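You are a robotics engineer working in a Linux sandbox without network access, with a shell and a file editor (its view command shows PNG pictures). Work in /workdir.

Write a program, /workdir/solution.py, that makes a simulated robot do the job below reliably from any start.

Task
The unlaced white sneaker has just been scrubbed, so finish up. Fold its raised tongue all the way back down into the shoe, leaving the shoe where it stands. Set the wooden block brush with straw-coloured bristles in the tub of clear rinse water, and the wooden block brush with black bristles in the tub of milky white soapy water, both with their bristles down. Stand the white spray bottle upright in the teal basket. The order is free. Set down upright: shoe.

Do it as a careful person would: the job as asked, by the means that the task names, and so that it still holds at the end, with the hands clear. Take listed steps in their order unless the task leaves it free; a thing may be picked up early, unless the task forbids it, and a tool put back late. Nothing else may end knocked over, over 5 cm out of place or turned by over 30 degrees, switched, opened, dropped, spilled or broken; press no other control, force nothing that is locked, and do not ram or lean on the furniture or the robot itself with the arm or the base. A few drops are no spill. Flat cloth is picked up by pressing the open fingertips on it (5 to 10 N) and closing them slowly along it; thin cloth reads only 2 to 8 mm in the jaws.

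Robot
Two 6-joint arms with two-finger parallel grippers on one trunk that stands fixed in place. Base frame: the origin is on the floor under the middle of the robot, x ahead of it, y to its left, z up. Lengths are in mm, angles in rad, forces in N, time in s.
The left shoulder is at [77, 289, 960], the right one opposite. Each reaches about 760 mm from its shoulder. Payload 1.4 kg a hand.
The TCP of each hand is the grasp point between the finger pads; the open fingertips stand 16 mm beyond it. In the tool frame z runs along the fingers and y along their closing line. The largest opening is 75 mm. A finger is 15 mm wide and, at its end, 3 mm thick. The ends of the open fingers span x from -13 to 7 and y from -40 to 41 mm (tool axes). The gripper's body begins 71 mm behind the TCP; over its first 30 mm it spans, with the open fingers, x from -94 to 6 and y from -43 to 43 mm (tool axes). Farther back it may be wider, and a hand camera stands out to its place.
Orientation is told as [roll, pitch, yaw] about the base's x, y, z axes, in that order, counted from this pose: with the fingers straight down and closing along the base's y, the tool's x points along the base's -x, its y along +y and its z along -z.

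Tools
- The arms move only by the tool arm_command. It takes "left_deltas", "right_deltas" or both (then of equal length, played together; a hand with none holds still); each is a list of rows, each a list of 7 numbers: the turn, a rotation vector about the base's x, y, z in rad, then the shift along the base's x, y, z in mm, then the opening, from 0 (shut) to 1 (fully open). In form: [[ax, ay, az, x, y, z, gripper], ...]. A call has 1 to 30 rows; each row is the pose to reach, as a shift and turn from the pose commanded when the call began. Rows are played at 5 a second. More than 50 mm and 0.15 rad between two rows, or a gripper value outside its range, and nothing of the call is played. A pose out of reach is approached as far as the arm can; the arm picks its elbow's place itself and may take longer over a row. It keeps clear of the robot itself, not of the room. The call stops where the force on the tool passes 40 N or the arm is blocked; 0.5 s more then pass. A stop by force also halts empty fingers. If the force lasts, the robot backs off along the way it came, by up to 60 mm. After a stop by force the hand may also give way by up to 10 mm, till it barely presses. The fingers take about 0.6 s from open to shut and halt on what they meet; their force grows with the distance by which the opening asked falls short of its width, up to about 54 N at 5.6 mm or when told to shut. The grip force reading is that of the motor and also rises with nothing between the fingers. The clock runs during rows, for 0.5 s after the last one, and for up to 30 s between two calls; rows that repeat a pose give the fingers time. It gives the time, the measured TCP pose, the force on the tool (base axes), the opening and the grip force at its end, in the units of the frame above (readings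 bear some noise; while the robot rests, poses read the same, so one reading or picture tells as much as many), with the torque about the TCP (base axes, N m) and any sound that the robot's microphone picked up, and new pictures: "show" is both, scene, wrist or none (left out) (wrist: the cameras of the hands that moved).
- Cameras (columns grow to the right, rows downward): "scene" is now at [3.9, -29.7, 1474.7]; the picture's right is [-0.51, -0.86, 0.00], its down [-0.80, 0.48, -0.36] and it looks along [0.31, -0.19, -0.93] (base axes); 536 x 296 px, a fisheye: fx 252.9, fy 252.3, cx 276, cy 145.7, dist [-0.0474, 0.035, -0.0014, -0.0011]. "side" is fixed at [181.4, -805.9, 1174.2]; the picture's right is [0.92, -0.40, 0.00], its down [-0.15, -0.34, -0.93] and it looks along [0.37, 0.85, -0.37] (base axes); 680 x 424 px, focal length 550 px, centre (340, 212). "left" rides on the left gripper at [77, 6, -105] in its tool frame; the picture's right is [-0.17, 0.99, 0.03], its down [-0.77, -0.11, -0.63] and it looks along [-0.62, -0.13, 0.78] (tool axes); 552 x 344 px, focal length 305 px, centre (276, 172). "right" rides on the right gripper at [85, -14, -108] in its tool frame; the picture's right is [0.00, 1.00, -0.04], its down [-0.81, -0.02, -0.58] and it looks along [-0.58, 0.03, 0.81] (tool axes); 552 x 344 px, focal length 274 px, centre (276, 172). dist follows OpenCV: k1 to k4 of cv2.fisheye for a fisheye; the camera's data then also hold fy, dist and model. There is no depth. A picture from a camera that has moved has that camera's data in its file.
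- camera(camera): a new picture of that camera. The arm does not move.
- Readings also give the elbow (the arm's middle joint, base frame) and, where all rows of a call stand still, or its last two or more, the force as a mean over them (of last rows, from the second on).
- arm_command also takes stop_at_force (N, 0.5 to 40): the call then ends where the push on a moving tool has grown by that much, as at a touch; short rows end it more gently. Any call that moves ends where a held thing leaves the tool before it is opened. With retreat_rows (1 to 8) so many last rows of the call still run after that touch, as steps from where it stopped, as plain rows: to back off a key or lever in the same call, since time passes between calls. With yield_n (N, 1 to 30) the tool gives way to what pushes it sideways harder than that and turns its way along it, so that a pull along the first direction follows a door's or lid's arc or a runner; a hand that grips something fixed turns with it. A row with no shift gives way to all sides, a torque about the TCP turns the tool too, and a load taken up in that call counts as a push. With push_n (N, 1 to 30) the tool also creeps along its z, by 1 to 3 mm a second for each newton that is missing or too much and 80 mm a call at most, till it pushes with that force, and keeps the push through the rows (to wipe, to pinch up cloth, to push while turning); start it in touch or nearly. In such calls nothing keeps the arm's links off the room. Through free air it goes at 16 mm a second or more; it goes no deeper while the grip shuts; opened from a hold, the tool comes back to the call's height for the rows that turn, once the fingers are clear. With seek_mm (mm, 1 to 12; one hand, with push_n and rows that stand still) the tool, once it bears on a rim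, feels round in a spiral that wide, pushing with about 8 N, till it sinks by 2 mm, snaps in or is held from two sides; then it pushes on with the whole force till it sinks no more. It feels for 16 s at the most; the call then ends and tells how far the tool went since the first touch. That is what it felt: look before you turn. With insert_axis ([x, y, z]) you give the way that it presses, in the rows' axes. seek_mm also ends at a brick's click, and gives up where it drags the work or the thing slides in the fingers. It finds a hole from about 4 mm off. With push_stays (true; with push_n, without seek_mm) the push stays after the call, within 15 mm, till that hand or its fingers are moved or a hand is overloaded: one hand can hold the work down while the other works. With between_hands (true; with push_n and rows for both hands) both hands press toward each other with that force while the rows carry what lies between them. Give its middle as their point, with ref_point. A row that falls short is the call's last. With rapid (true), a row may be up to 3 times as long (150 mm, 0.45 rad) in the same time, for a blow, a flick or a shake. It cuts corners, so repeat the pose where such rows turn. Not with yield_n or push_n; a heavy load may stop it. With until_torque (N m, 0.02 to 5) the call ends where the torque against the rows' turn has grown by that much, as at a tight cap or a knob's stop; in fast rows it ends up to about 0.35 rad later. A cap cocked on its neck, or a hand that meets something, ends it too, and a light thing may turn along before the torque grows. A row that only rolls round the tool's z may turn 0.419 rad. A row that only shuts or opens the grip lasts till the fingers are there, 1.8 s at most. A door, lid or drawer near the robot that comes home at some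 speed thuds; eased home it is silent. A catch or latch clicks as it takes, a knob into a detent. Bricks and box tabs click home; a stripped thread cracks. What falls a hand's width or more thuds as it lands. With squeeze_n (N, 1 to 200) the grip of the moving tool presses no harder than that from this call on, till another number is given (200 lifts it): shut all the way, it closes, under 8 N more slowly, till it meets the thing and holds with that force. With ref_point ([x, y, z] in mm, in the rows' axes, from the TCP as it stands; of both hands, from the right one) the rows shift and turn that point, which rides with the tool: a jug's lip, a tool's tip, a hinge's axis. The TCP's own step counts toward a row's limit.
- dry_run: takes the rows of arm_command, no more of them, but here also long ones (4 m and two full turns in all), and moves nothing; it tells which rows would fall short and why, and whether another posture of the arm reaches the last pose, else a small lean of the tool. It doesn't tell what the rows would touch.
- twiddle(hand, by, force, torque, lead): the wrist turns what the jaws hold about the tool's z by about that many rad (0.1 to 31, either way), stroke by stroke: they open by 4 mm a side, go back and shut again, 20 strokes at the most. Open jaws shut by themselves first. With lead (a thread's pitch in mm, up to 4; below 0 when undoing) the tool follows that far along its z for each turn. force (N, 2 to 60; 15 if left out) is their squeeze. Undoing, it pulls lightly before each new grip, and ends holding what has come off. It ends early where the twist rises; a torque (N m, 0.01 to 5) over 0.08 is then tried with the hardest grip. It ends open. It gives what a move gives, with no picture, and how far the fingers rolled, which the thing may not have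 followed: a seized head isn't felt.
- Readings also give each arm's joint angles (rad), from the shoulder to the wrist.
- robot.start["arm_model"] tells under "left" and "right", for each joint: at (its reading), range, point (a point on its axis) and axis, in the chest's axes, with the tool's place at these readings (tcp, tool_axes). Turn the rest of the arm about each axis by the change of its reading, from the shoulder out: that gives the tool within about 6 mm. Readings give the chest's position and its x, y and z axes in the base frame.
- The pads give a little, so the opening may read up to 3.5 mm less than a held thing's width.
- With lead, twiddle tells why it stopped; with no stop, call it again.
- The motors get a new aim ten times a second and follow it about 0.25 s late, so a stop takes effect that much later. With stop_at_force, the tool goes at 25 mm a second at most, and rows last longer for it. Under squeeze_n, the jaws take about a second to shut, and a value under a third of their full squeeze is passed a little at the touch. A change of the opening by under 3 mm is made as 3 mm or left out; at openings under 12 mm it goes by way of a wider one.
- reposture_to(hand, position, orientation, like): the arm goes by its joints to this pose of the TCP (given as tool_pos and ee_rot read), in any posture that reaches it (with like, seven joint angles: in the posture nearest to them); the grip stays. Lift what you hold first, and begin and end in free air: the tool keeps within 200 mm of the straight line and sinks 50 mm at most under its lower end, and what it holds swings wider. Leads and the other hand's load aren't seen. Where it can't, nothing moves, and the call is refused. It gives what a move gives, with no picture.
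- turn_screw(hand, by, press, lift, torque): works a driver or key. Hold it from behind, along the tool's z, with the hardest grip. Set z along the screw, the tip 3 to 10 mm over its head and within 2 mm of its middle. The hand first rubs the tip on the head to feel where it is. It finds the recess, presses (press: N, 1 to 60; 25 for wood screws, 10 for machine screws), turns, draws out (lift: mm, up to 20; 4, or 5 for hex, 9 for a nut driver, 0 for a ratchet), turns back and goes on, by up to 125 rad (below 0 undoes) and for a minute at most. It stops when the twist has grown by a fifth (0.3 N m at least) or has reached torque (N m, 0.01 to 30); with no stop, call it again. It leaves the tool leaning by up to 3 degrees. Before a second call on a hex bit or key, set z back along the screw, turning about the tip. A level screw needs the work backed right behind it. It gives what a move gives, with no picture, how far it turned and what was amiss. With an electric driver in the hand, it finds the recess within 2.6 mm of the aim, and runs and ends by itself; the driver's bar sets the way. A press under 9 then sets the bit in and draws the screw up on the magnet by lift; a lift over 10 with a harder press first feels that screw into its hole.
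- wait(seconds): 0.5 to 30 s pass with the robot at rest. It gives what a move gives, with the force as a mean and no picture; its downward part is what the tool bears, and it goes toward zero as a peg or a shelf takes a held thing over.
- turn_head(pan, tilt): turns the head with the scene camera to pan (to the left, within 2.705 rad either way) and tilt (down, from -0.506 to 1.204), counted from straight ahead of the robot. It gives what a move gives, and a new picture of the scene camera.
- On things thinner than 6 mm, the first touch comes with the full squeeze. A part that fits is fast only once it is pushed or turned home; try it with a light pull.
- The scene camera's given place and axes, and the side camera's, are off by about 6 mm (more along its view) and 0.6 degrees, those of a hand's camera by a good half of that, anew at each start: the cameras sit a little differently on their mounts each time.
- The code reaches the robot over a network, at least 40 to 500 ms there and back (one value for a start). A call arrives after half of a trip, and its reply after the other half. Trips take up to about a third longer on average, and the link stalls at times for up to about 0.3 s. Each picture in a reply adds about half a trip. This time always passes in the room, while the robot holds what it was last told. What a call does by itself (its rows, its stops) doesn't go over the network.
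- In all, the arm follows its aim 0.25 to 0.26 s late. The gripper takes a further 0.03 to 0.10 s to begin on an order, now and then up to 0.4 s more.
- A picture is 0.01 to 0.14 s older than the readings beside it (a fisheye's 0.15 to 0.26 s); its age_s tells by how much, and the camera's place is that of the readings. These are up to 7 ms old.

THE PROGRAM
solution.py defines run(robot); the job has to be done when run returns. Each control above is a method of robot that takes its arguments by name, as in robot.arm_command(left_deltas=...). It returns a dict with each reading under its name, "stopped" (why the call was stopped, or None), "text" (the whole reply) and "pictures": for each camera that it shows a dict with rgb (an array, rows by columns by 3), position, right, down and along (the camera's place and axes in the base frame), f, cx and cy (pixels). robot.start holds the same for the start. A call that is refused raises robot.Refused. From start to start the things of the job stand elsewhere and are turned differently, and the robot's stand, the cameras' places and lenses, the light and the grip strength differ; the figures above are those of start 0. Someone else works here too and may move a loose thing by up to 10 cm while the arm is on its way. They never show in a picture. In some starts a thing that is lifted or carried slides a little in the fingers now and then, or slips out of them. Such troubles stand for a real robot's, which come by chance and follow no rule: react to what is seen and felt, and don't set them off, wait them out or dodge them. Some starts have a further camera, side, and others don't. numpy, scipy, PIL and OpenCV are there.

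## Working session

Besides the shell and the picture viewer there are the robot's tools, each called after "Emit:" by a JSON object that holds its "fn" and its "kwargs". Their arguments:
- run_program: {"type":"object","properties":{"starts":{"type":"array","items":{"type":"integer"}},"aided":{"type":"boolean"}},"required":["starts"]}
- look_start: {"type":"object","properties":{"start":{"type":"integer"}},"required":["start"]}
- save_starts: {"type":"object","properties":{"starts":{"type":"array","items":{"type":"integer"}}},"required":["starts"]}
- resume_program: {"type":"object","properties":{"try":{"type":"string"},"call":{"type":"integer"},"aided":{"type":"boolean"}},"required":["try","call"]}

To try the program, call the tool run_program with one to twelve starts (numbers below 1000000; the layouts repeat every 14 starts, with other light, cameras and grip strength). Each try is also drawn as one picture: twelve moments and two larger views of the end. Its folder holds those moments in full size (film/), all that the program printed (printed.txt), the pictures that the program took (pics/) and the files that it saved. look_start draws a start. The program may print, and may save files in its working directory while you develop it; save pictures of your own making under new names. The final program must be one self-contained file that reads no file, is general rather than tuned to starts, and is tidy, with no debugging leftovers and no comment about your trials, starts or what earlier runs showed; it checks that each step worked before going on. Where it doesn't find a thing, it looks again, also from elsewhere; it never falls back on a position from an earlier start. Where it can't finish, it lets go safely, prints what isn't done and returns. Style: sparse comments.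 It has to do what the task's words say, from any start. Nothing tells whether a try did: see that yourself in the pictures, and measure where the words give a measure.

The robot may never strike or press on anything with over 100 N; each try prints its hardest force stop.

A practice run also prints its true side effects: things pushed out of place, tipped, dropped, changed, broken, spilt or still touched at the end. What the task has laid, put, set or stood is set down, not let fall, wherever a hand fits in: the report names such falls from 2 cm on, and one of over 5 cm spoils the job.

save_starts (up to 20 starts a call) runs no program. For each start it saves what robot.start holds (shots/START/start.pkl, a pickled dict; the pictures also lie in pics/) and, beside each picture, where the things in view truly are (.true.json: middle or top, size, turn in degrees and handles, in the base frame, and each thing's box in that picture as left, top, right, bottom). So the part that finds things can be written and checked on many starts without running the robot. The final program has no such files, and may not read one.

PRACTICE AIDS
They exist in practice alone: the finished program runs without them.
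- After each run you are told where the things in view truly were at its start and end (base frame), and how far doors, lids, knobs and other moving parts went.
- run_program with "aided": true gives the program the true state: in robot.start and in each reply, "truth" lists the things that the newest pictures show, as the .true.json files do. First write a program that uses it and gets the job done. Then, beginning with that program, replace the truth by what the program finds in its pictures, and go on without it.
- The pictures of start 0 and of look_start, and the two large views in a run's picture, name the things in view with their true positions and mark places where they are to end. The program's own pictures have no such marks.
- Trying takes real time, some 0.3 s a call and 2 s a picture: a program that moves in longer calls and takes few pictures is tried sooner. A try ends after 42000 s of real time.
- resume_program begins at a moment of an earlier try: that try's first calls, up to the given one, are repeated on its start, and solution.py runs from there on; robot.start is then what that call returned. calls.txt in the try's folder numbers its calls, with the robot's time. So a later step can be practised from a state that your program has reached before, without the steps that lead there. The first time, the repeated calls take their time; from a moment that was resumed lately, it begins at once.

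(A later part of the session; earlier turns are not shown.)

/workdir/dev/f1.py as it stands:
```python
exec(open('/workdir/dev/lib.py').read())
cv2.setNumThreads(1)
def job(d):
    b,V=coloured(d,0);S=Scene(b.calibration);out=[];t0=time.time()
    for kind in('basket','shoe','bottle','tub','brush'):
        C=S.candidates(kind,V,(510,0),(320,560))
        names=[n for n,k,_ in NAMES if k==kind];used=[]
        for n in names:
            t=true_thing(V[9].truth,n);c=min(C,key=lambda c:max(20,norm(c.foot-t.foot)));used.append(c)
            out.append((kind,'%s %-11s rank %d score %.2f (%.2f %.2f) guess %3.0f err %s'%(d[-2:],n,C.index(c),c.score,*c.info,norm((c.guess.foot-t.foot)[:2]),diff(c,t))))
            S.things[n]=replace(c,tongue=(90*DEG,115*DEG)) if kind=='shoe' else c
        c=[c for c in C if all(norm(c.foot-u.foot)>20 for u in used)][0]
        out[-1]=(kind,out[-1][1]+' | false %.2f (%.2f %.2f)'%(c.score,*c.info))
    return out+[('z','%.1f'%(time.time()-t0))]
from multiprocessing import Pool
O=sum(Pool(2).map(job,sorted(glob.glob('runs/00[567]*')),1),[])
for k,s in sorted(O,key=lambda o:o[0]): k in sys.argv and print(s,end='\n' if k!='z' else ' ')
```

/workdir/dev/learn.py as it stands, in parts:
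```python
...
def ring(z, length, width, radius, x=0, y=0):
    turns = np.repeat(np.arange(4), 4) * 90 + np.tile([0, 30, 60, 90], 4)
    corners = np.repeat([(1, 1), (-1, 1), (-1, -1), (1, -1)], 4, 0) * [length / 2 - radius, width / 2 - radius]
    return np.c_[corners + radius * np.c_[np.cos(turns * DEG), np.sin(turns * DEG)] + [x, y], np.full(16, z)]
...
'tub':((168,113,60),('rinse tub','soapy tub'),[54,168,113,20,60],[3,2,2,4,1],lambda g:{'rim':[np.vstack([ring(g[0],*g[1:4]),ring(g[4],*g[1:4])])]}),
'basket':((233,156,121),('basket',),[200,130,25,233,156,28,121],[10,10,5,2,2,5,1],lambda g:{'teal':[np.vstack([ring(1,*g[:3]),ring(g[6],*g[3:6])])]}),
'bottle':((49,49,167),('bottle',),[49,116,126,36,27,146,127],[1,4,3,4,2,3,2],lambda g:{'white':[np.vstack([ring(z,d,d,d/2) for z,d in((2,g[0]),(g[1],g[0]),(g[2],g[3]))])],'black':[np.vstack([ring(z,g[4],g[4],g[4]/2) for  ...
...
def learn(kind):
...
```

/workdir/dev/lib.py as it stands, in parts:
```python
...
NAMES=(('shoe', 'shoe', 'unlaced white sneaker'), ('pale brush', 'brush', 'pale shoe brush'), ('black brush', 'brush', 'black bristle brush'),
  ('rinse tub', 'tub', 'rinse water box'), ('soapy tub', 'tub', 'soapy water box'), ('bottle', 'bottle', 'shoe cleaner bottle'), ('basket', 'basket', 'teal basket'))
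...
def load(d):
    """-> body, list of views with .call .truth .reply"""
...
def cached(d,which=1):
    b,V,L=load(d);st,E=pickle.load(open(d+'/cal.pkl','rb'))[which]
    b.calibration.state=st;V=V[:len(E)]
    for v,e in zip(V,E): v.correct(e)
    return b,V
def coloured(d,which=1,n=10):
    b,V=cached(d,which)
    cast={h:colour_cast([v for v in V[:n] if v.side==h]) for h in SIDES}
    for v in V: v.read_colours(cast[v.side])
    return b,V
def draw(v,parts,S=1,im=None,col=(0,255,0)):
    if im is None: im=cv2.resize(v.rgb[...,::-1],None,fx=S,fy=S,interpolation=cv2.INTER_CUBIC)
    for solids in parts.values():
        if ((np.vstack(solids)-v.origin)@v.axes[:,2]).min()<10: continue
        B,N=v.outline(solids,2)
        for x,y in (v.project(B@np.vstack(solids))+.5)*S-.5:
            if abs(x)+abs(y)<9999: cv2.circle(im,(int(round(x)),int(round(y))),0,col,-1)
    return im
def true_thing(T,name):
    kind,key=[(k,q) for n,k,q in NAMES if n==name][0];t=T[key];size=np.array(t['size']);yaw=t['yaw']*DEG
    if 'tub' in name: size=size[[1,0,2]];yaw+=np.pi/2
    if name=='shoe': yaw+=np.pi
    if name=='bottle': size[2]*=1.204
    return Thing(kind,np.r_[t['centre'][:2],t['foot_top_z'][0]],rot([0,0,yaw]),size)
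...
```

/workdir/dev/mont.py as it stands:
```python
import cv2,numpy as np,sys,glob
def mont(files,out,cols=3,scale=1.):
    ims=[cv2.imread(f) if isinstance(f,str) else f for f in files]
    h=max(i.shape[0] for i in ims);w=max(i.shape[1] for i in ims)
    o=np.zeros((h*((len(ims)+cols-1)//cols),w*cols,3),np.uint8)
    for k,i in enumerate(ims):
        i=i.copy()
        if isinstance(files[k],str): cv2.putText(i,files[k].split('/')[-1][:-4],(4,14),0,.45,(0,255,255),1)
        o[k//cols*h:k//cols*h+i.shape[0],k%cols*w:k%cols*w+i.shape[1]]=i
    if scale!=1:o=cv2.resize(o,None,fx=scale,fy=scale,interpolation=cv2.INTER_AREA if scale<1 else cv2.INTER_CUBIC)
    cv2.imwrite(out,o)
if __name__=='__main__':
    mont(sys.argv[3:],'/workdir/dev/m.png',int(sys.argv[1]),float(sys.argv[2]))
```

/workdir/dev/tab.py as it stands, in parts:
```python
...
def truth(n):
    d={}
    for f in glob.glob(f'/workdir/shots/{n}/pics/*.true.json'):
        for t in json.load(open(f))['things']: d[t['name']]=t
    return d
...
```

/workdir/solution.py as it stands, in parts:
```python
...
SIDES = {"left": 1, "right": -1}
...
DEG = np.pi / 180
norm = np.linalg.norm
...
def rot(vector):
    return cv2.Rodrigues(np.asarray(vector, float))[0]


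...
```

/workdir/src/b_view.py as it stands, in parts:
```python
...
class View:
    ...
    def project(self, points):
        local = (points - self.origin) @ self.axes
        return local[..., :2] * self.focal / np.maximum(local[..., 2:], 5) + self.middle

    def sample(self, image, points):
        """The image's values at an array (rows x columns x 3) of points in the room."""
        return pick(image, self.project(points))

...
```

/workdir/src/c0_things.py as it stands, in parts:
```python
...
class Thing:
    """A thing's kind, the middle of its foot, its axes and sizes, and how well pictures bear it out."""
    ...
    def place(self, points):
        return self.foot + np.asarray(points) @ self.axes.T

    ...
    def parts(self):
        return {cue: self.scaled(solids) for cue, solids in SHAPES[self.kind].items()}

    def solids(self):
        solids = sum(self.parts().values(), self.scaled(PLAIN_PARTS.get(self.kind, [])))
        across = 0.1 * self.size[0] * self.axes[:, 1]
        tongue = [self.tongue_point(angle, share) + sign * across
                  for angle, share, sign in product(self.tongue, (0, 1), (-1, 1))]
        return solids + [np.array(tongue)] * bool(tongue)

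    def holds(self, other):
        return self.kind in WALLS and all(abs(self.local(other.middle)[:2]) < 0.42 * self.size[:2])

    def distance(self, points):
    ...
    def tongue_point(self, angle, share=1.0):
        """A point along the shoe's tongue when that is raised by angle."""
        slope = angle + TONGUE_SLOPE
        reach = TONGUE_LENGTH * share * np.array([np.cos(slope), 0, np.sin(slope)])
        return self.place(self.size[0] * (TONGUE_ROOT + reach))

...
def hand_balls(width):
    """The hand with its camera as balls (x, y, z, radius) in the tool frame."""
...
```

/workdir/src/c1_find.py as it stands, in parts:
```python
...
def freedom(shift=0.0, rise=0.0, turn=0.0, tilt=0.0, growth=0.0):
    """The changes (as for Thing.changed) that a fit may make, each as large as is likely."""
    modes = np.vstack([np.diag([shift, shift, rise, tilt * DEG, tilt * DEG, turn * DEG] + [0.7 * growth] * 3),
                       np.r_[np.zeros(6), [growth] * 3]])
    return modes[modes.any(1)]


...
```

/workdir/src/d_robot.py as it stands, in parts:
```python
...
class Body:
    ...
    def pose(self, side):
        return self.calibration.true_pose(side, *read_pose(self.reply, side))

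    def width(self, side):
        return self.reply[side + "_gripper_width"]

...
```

```bash
cd /workdir && sed -i 's/c=\[c for c in C if all(norm(c.foot-u.foot)>20 for u in used)\]\[0\]/c=([c for c in C if all(norm(c.foot-u.foot)>20 for u in used)]+C[-1:])[0]/' dev/f1.py; export OMP_NUM_THREADS=1 OPENBLAS_NUM_THREADS=1; time python3 dev/f1.py basket shoe tub z
```

```text
t1 basket      rank 0 score 0.68 (0.80 0.84) guess   1 err [-6.1  2.3 -3.1 -0.4 -0.5 -2.3 -1.3] | false 0.22 (0.32 0.70)
t0 basket      rank 0 score 0.68 (0.80 0.85) guess   3 err [-3.1 -8.  -0.  -1.1 -0.1 -1.8  0.1] | false 0.31 (0.36 0.85)
t2 basket      rank 0 score 0.72 (0.81 0.88) guess   3 err [-1.   0.1 -1.1 -0.4 -0.9 -1.4  0. ] | false 0.64 (0.73 0.87)
t3 basket      rank 0 score 0.65 (0.78 0.83) guess   6 err [-1.7  0.3 -0.3  0.1 -0.3 -2.1  0.5] | false 0.17 (0.28 0.61)
t4 basket      rank 0 score 0.70 (0.82 0.85) guess   4 err [-0.9 -1.2 -3.8 -0.4 -1.4 -0.7 -1.4] | false 0.29 (0.38 0.76)
t5 basket      rank 0 score 0.70 (0.80 0.87) guess   6 err [-4.2 -0.2 -1.6  0.3 -0.8  0.4 -1.8] | false 0.45 (0.51 0.88)
t6 basket      rank 0 score 0.70 (0.82 0.85) guess   4 err [ 0.9  2.3 -5.1 -0.7  2.9  1.7 -1.2] | false 0.34 (0.43 0.79)
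10 basket      rank 0 score 0.67 (0.75 0.88) guess   6 err [  1.7   1.2  -1.5   0.2 -12.6  -2.2  -1.1] | false 0.34 (0.42 0.83)
11 basket      rank 0 score 0.56 (0.66 0.85) guess   3 err [ 0.2  0.9 -2.  -0.8 -2.4  2.5 -0.1] | false 0.36 (0.45 0.79)
12 basket      rank 0 score 0.72 (0.83 0.86) guess   6 err [-2.9 -7.5  2.9 -0.3 -2.8 -1.  -0.4] | false 0.19 (0.23 0.79)
13 basket      rank 0 score 0.57 (0.72 0.80) guess   2 err [-2.5 -0.7 -0.9 -0.1 -0.3 -0.8 -1. ] | false 0.23 (0.33 0.69)
t7 basket      rank 0 score 0.60 (0.73 0.81) guess   6 err [-2.3 -2.5 -1.9 -0.9 -2.9 -1.1 -2.4] | false 0.29 (0.36 0.81)
t8 basket      rank 0 score 0.61 (0.77 0.80) guess   4 err [-0.4  1.   0.3 -0.4  0.1  1.5 -0.4] | false 0.25 (0.34 0.73)
t9 basket      rank 0 score 0.53 (0.65 0.81) guess   6 err [-4.   2.5 -3.5  0.5  2.   2.5 -0.8] | false 0.22 (0.34 0.64)
t1 shoe        rank 0 score 0.54 (0.66 0.82) guess   4 err [-0.9  2.6 -3.1  0.5 -2.4 -1.1 -0. ] | false 0.24 (0.31 0.77)
t0 shoe        rank 0 score 0.53 (0.64 0.83) guess   8 err [ 0.5 -7.2 -0.7 -0.1 -2.9 -1.8 -0.1] | false 0.25 (0.32 0.79)
t2 shoe        rank 0 score 0.50 (0.59 0.84) guess   3 err [ 2.1  0.9 -3.7 -0.3 -4.2 -0.2 -1.3] | false 0.22 (0.28 0.79)
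t3 shoe        rank 0 score 0.46 (0.58 0.79) guess   6 err [ 3.2  0.5 -2.8 -0.3 -1.5 -1.4 -0.6] | false 0.27 (0.31 0.88)
t4 shoe        rank 0 score 0.59 (0.69 0.85) guess   1 err [ 1.2 -1.4 -2.6  0.1 -0.9 -0.9  0.1] | false 0.19 (0.28 0.69)
t5 shoe        rank 0 score 0.57 (0.71 0.80) guess   2 err [-1.6 -0.2 -0.4 -0.7 -1.3 -2.3  0.5] | false 0.26 (0.35 0.74)
t6 shoe        rank 0 score 0.59 (0.70 0.84) guess   5 err [ 2.2  3.2 -4.4 -0.7 -1.1  0.   0.5] | false 0.27 (0.34 0.80)
10 shoe        rank 1 score 0.19 (0.25 0.78) guess 230 err [  49.9 -223.7   -3.8  -94.9   -1.4   -2.    -2.3] | false 0.23 (0.28 0.84)
11 shoe        rank 0 score 0.56 (0.63 0.89) guess   5 err [ 3.2 -1.6 -2.4 -0.7  0.6 -2.  -0.8] | false 0.23 (0.28 0.80)
12 shoe        rank 0 score 0.58 (0.69 0.84) guess   5 err [-1.2 -7.7  2.3 -0.9 -2.6 -2.6 -0.5] | false 0.27 (0.34 0.80)
13 shoe        rank 0 score 0.55 (0.64 0.86) guess   5 err [ 2.3 -0.9 -0.8 -1.1  0.3 -2.4  0.6] | false 0.25 (0.30 0.82)
t7 shoe        rank 0 score 0.52 (0.60 0.87) guess   6 err [ 1.  -2.3 -0.7 -0.1 -2.7 -2.1  0.1] | false 0.20 (0.24 0.83)
t8 shoe        rank 0 score 0.52 (0.63 0.83) guess   4 err [ 2.1 -0.4 -1.3 -0.6  0.6 -1.7  0.2] | false 0.25 (0.30 0.82)
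t9 shoe        rank 0 score 0.52 (0.59 0.87) guess   2 err [ 1.5 -0.6 -2.8  0.3  1.1 -2.7  0.8] | false 0.22 (0.26 0.85)
t1 rinse tub   rank 0 score 0.59 (0.91 0.65) guess   4 err [-2.7  3.3 -3.9  1.1  1.2  4.7 -1.5]
t1 soapy tub   rank 2 score 0.09 (0.34 0.28) guess  37 err [-31.7 -15.2  -2.  -86.2  -9.3  -7.    0.5] | false 0.11 (0.29 0.37)
t0 rinse tub   rank 0 score 0.66 (0.92 0.72) guess   7 err [-5.7 -5.9 -0.1 -0.3  1.5  4.  -0.8]
t0 soapy tub   rank 1 score 0.21 (0.67 0.31) guess  14 err [-10.4  -7.1  -0.1  -0.1   7.2  -0.    1.5] | false 0.20 (0.52 0.38)
t2 rinse tub   rank 0 score 0.37 (0.66 0.55) guess   7 err [-1.2 -1.1 -4.5 -0.7  1.6  6.1 -2.9]
t2 soapy tub   rank 3 score 0.03 (0.24 0.12) guess  30 err [-23.5 -11.9  -4.9   3.4  -9.3  -9.5  -2.1] | false 0.07 (0.31 0.22)
t3 rinse tub   rank 0 score 0.47 (0.76 0.62) guess   3 err [-1.8 -1.1 -2.7 -0.2  2.5  3.6 -2. ]
t3 soapy tub   rank 1 score 0.34 (0.79 0.43) guess   6 err [-2.3 -0.5 -2.9 -0.4  0.5 -0.1  0.1] | false 0.12 (0.33 0.36)
t4 rinse tub   rank 0 score 0.62 (0.90 0.69) guess   2 err [-3.3 -2.7 -2.4 -0.2  2.   4.7 -0.9]
t4 soapy tub   rank 2 score 0.20 (0.64 0.31) guess  10 err [-7.  -2.1 -2.4 -0.2  8.7  0.4  2. ] | false 0.06 (0.28 0.22)
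t5 rinse tub   rank 0 score 0.61 (0.85 0.72) guess   6 err [-3.7 -0.1 -2.5  0.7  3.9  3.3 -1.9]
t5 soapy tub   rank 1 score 0.33 (0.77 0.42) guess  11 err [-4.8  1.  -1.8  0.8  1.6  0.7  0.8] | false 0.12 (0.32 0.39)
t6 rinse tub   rank 0 score 0.58 (0.85 0.68) guess   1 err [-1.   0.3 -5.1 -0.5  1.7  4.  -0.9]
t6 soapy tub   rank 2 score 0.11 (0.43 0.26) guess  34 err [-31.8  16.   -5.3  89.2  -9.7 -11.4  -1.2] | false 0.15 (0.43 0.35)
10 rinse tub   rank 0 score 0.76 (0.96 0.79) guess   5 err [-5.   1.  -1.4 -0.1  2.4  4.2 -1.1]
10 soapy tub   rank 3 score 0.03 (0.18 0.18) guess  59 err [-34.6  49.7  -1.5 -85.1  -7.4  -9.1  -0.6] | false 0.18 (0.48 0.37)
11 rinse tub   rank 0 score 0.32 (0.62 0.52) guess  10 err [-4.4 -1.3 -2.1 -0.5  1.1  4.1 -1.9]
11 soapy tub   rank 1 score 0.23 (0.66 0.35) guess   7 err [-5.9 -1.7 -1.8 -0.2  4.5  0.2  1.2] | false 0.12 (0.37 0.32)
12 rinse tub   rank 0 score 0.68 (0.93 0.73) guess   9 err [-6.3 -6.1  1.4 -0.5  1.7  3.9 -1.9]
12 soapy tub   rank 2 score 0.14 (0.43 0.32) guess  42 err [-34.7 -22.3   4.8  87.9 -10.2  -4.3   1. ] | false 0.14 (0.50 0.28)
13 rinse tub   rank 0 score 0.53 (0.81 0.65) guess   4 err [-3.5 -0.  -1.7  0.  -1.3  5.  -2.1]
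13 soapy tub   rank 1 score 0.16 (0.56 0.29) guess  12 err [-10.5   1.   -0.3  -1.    8.4   1.1   1.9] | false 0.10 (0.31 0.31)
t7 rinse tub   rank 0 score 0.24 (0.48 0.51) guess  12 err [-2.7 -5.1 -2.  -1.  -0.5  5.3 -2.4]
t7 soapy tub   rank 1 score 0.15 (0.52 0.29) guess  11 err [-3.9 -1.6 -1.   0.3  0.2 -0.3  0.3] | false 0.06 (0.28 0.20)
t8 rinse tub   rank 0 score 0.52 (0.77 0.68) guess   7 err [-2.9 -0.7 -0.2 -0.1  1.8  4.5 -0.8]
t8 soapy tub   rank 2 score 0.36 (0.82 0.44) guess   2 err [-1.  -0.6 -2.9  0.5  2.3  0.7  0.3] | false 0.21 (0.42 0.50)
t9 rinse tub   rank 0 score 0.43 (0.69 0.61) guess   4 err [-1.8  0.2 -3.4  0.5  0.5  5.2 -1.2]
t9 soapy tub   rank 2 score 0.06 (0.30 0.21) guess  37 err [-36.3 -14.1  -3.  -82.8  -9.6  -9.7  -0.1] | false 0.17 (0.38 0.45)
11.8 12.3 13.2 12.6 10.9 12.0 13.2 12.9 14.8 11.6 14.3 14.6 14.1 14.0 
real	1m33.852s
user	3m2.577s
sys	0m1.201s
```

```bash
cd /workdir && cat > dev/f2.py <<'EOF'
exec(open('/workdir/dev/lib.py').read())
ims=[]
for d in('runs/005_start1','runs/006_start2','runs/007_start7','runs/007_start9'):
    b,V=coloured(d,1);t=true_thing(V[9].truth,'soapy tub')
    vs=sorted([v for v in V if v.grip<5 and not t.holds(true_thing(v.truth,'black brush'))],key=lambda v:-v.sample(v.clear,np.vstack(t.solids())[None]).mean()+norm(v.origin-t.foot)/3000)[:4]
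    for v in vs:
        x,y=v.project(t.middle);f=norm(t.middle-v.origin)/v.focal*1.9
        im=draw(v,t.parts(),f);ims.append(cv2.getRectSubPix(im,(440,380),(x*f,y*f)))
mont(ims,'dev/m.png',4,.9)
EOF
python3 dev/f2.py
```

```text
(no output)
```

View /workdir/dev/m.png

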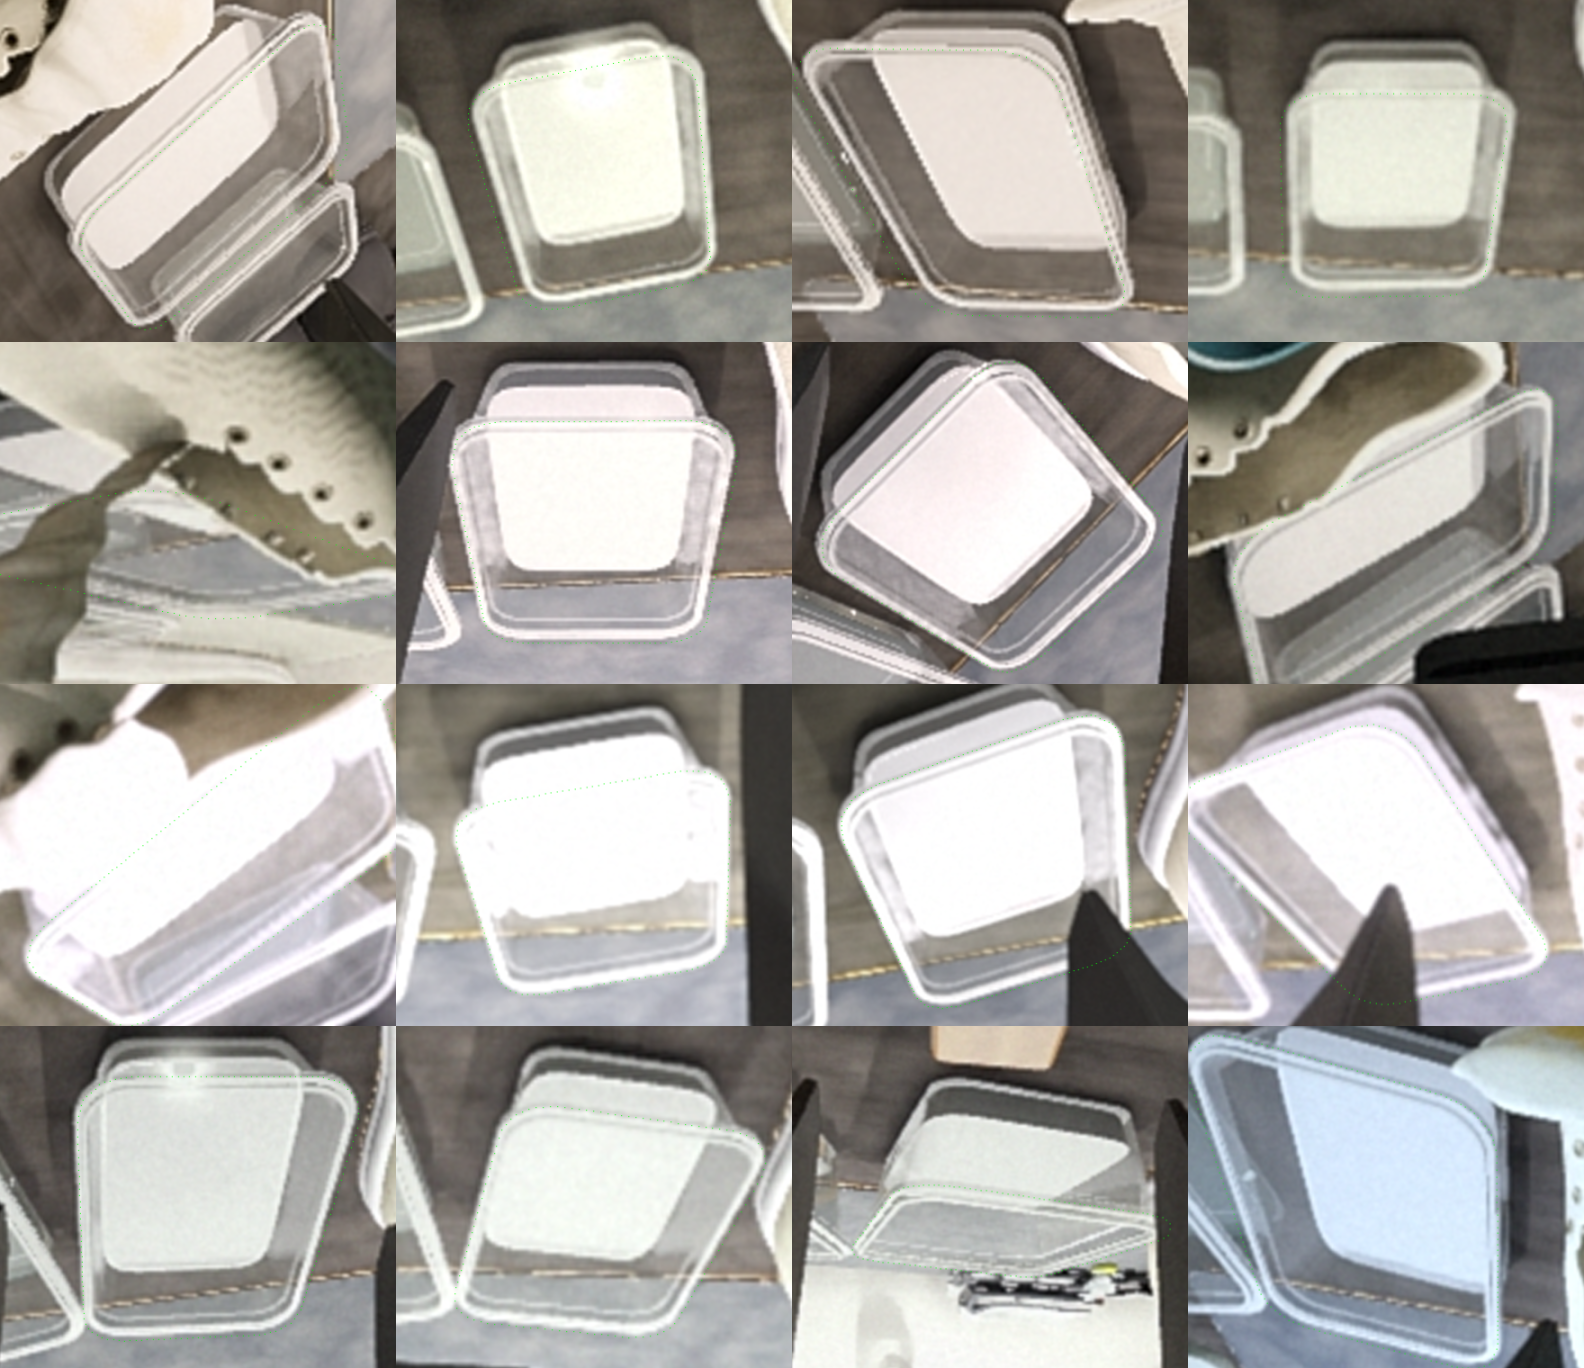

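```bash
cd /workdir && python3 - <<'EOF'
s=open('dev/learn.py').read()
s=s.replace("'basket':((233","""'soapy':((170,118,58.6),('soapy tub',),[52,170,122,21,57, 20,130,86,14],[3,2,2,4,1, 4,8,6,4],lambda g:{'rim':[np.vstack([ring(g[0],*g[1:4]),ring(g[4],*g[1:4])])],'white':[np.vstack([ring(g[5],*g[6:9]),ring(g[5]+1,*g[6:9])])]}),
'rinse':((166,107.5,62.2),('rinse tub',),[54,168,113,21,60, 20,126,78,14],[3,2,2,4,1, 4,8,6,4],lambda g:{'rim':[np.vstack([ring(g[0],*g[1:4]),ring(g[4],*g[1:4])])],'white':[np.vstack([ring(g[5],*g[6:9]),ring(g[5]+1,*g[6:9])])]}),
'basket':((233""")
open('dev/learn.py','w').write(s)
EOF
export OMP_NUM_THREADS=1 OPENBLAS_NUM_THREADS=1; time python3 dev/learn.py soapy rinse
```

```text
rinse [ 55.5 171.  119.   21.5  58.2  12.7 127.3  88.6  17.2] score [0.62, 0.58, 0.54, 0.57, 0.59, 0.57, 0.6, 0.61, 0.45, 0.66, 0.57, 0.55, 0.48, 0.52] views [14, 19, 10, 16, 11, 20, 13, 19, 16, 16, 13, 9, 16, 10] [-2.8 -1.1 -0.2 -0.1] [1.3 2.8 0.2 0.4]
soapy [ 53.1 172.9 125.7  21.2  54.5  15.8 144.5 101.5  20. ] score [0.68, 0.74, 0.63, 0.73, 0.64, 0.68, 0.71, 0.73, 0.66, 0.66, 0.6, 0.56, 0.71, 0.57] views [19, 17, 11, 15, 14, 18, 16, 20, 14, 17, 13, 8, 12, 17] [-2.6 -1.2 -0.3  0.1] [1.4 2.8 0.2 0.4]
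real	0m9.716s
user	0m17.168s
sys	0m1.364s
```

View /workdir/dev/m.png

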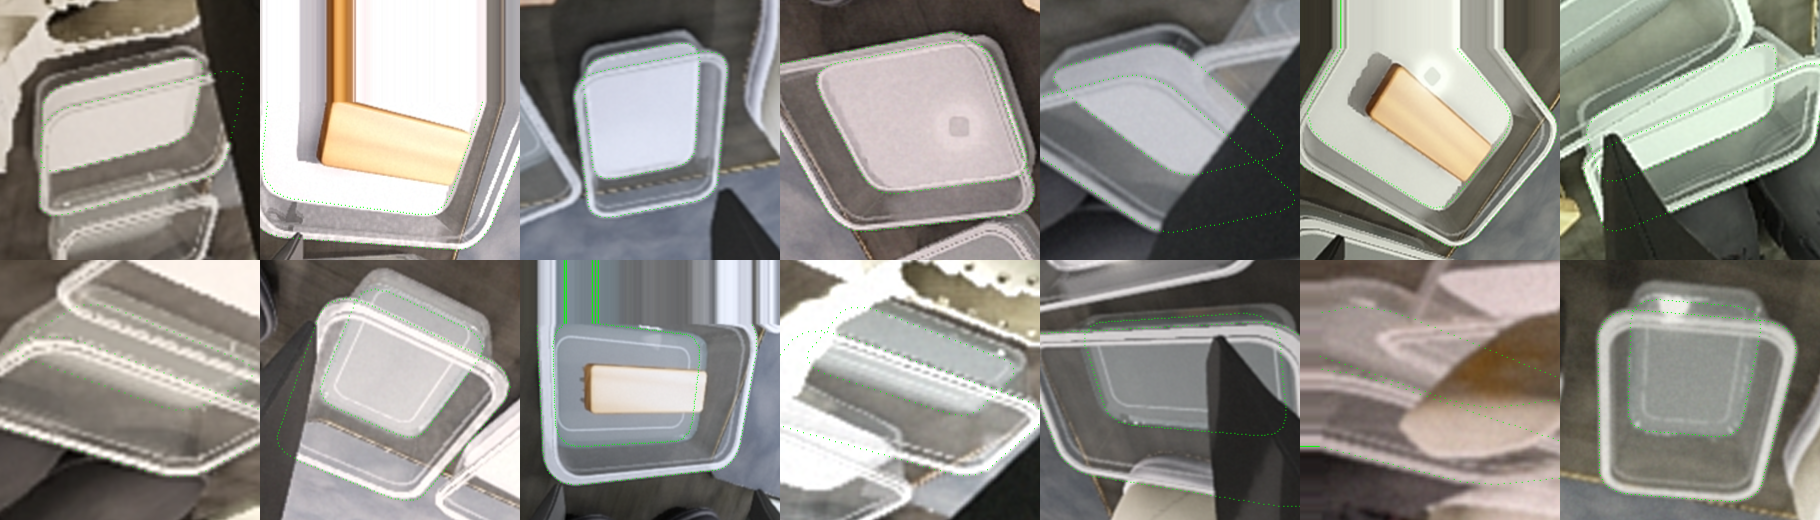

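```bash
cd /workdir && ls runs/006_start4 && cat > dev/f3.py <<'EOF'
exec(open('/workdir/dev/lib.py').read())
import json
for d in sorted(glob.glob('runs/00[567]*')):
    L=pickle.load(open(d+'/log.pkl','rb'));b,V=cached(d,1)
    O={}
    for n,kw,r in L:
        for t in r.get('truth') or []:
            if 'foot_top_z' in t and t['name'] not in [k for _,_,k in NAMES] and 'spray' not in t['name']:
                O[t['name'],round(t['centre'][0]/20),round(t['centre'][1]/20)]=Thing('x',np.r_[t['centre'][:2],t['foot_top_z'][0]],rot([0,0,t['yaw']*DEG]),np.array(t['size']))
    res=[]
    for i,(n,kw,r) in enumerate(L):
        if n!='arm_command': continue
        b.reply=r
        for h in SIDES:
            p,a=b.pose(h);B=hand_balls(b.width(h))
            for k,o in O.items(): res.append(((o.distance(p+B[:,:3]@a.T)-B[:,3]).min(),i,k[0]))
    near=[]
    for nm,_,_ in NAMES:
        t=true_thing(V[9].truth,nm);P=t.place(np.array(list(product(np.linspace(-.5,.5,7),np.linspace(-.5,.5,5),(.3,))))*t.size)
        near.append((nm,)+min((int(o.distance(P).min()),k[0]) for k,o in O.items()))
    print(d[-2:],'%.0f %d %s'%min(res),[n for n in near if n[1]<110])
EOF
python3 dev/f3.py; cat > dev/f4.py <<'EOF'
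exec(open('/workdir/dev/lib.py').read())
ims=[]
for d in('runs/005_start1','runs/006_start2','runs/007_start7','runs/007_start10'):
    b,V=coloured(d,1);t=true_thing(V[9].truth,'shoe');t.foot[2]=b.calibration.table
    t=fit(t,[(v,v.clear) for v in V[:10]],freedom(8,1.5,6),12)
    vs=sorted([v for v in V if v.grip<5],key=lambda v:-v.sample(v.clear,np.array([[t.tongue_point(a*DEG,s) for a in(0,50,100) for s in(.5,1)]])).mean()+norm(v.origin-t.foot)/3000)
    vs=[v for v in vs if v.truth['sneaker tongue']['now']>20][:3]+[v for v in vs if v.truth['sneaker tongue']['now']<20][:2]
    for v in vs:
        x,y=v.project(t.tongue_point(.8,.4));f=norm(t.top-v.origin)/v.focal*1.4
        im=draw(v,t.parts(),f)
        for s in np.linspace(0,1,8): cv2.circle(im,tuple(((v.project(t.tongue_point(v.truth['sneaker tongue']['now']*DEG,s))+.5)*f).astype(int)),2,(0,0,255),-1)
        ims.append(cv2.getRectSubPix(im,(380,340),(x*f,y*f)))
mont(ims,'dev/m.png',5,.95)
EOF
python3 dev/f4.py
```

```text
cal.pkl
calls.txt
dbg.txt
film
film.png
log.pkl
pics
printed.txt
solution.py
t1 22 158 black trainer [('shoe', 56, 'desk mat'), ('rinse tub', 23, 'black trainer'), ('soapy tub', 39, 'desk mat'), ('basket', 51, 'desk mat')]
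t0 19 94 black trainer [('shoe', 48, 'desk mat'), ('rinse tub', 10, 'black trainer'), ('soapy tub', 18, 'desk mat'), ('basket', 31, 'desk mat')]
t2 30 122 black trainer [('shoe', 68, 'desk mat'), ('rinse tub', 27, 'black trainer'), ('soapy tub', 22, 'desk mat'), ('basket', 56, 'desk mat')]
t3 31 93 black trainer [('shoe', 54, 'desk mat'), ('rinse tub', 54, 'desk mat'), ('soapy tub', 14, 'black trainer'), ('basket', 38, 'desk mat')]
t4 31 85 black trainer [('shoe', 58, 'desk mat'), ('rinse tub', 29, 'desk mat'), ('soapy tub', 22, 'desk mat'), ('basket', 60, 'desk mat')]
t5 19 89 black trainer [('shoe', 60, 'desk mat'), ('pale brush', 105, 'black trainer'), ('rinse tub', 44, 'desk mat'), ('soapy tub', 2, 'black trainer'), ('basket', 96, 'desk mat')]
t6 34 95 black trainer [('shoe', 48, 'desk mat'), ('pale brush', 82, 'black trainer'), ('rinse tub', 29, 'desk mat'), ('soapy tub', 8, 'black trainer')]
10 38 92 black trainer [('shoe', 54, 'desk mat'), ('rinse tub', 28, 'black trainer'), ('soapy tub', 19, 'desk mat'), ('basket', 38, 'desk mat')]
11 30 92 black trainer [('shoe', 53, 'desk mat'), ('rinse tub', 38, 'desk mat'), ('soapy tub', 23, 'black trainer'), ('basket', 73, 'desk mat')]
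12 14 121 black trainer [('shoe', 56, 'desk mat'), ('rinse tub', 18, 'black trainer'), ('soapy tub', 17, 'desk mat'), ('basket', 79, 'desk mat')]
13 40 117 black trainer [('shoe', 49, 'desk mat'), ('rinse tub', 23, 'desk mat'), ('soapy tub', 29, 'desk mat'), ('basket', 106, 'desk mat')]
t7 28 121 black trainer [('shoe', 67, 'desk mat'), ('rinse tub', 1, 'black trainer'), ('soapy tub', 31, 'desk mat'), ('basket', 47, 'desk mat')]
t8 17 95 black trainer [('shoe', 74, 'desk mat'), ('pale brush', 67, 'black trainer'), ('rinse tub', 79, 'desk mat'), ('soapy tub', 1, 'black trainer'), ('basket', 86, 'desk mat')]
t9 26 105 black trainer [('shoe', 65, 'desk mat'), ('rinse tub', 23, 'black trainer'), ('soapy tub', 27, 'desk mat'), ('basket', 40, 'desk mat')]
```

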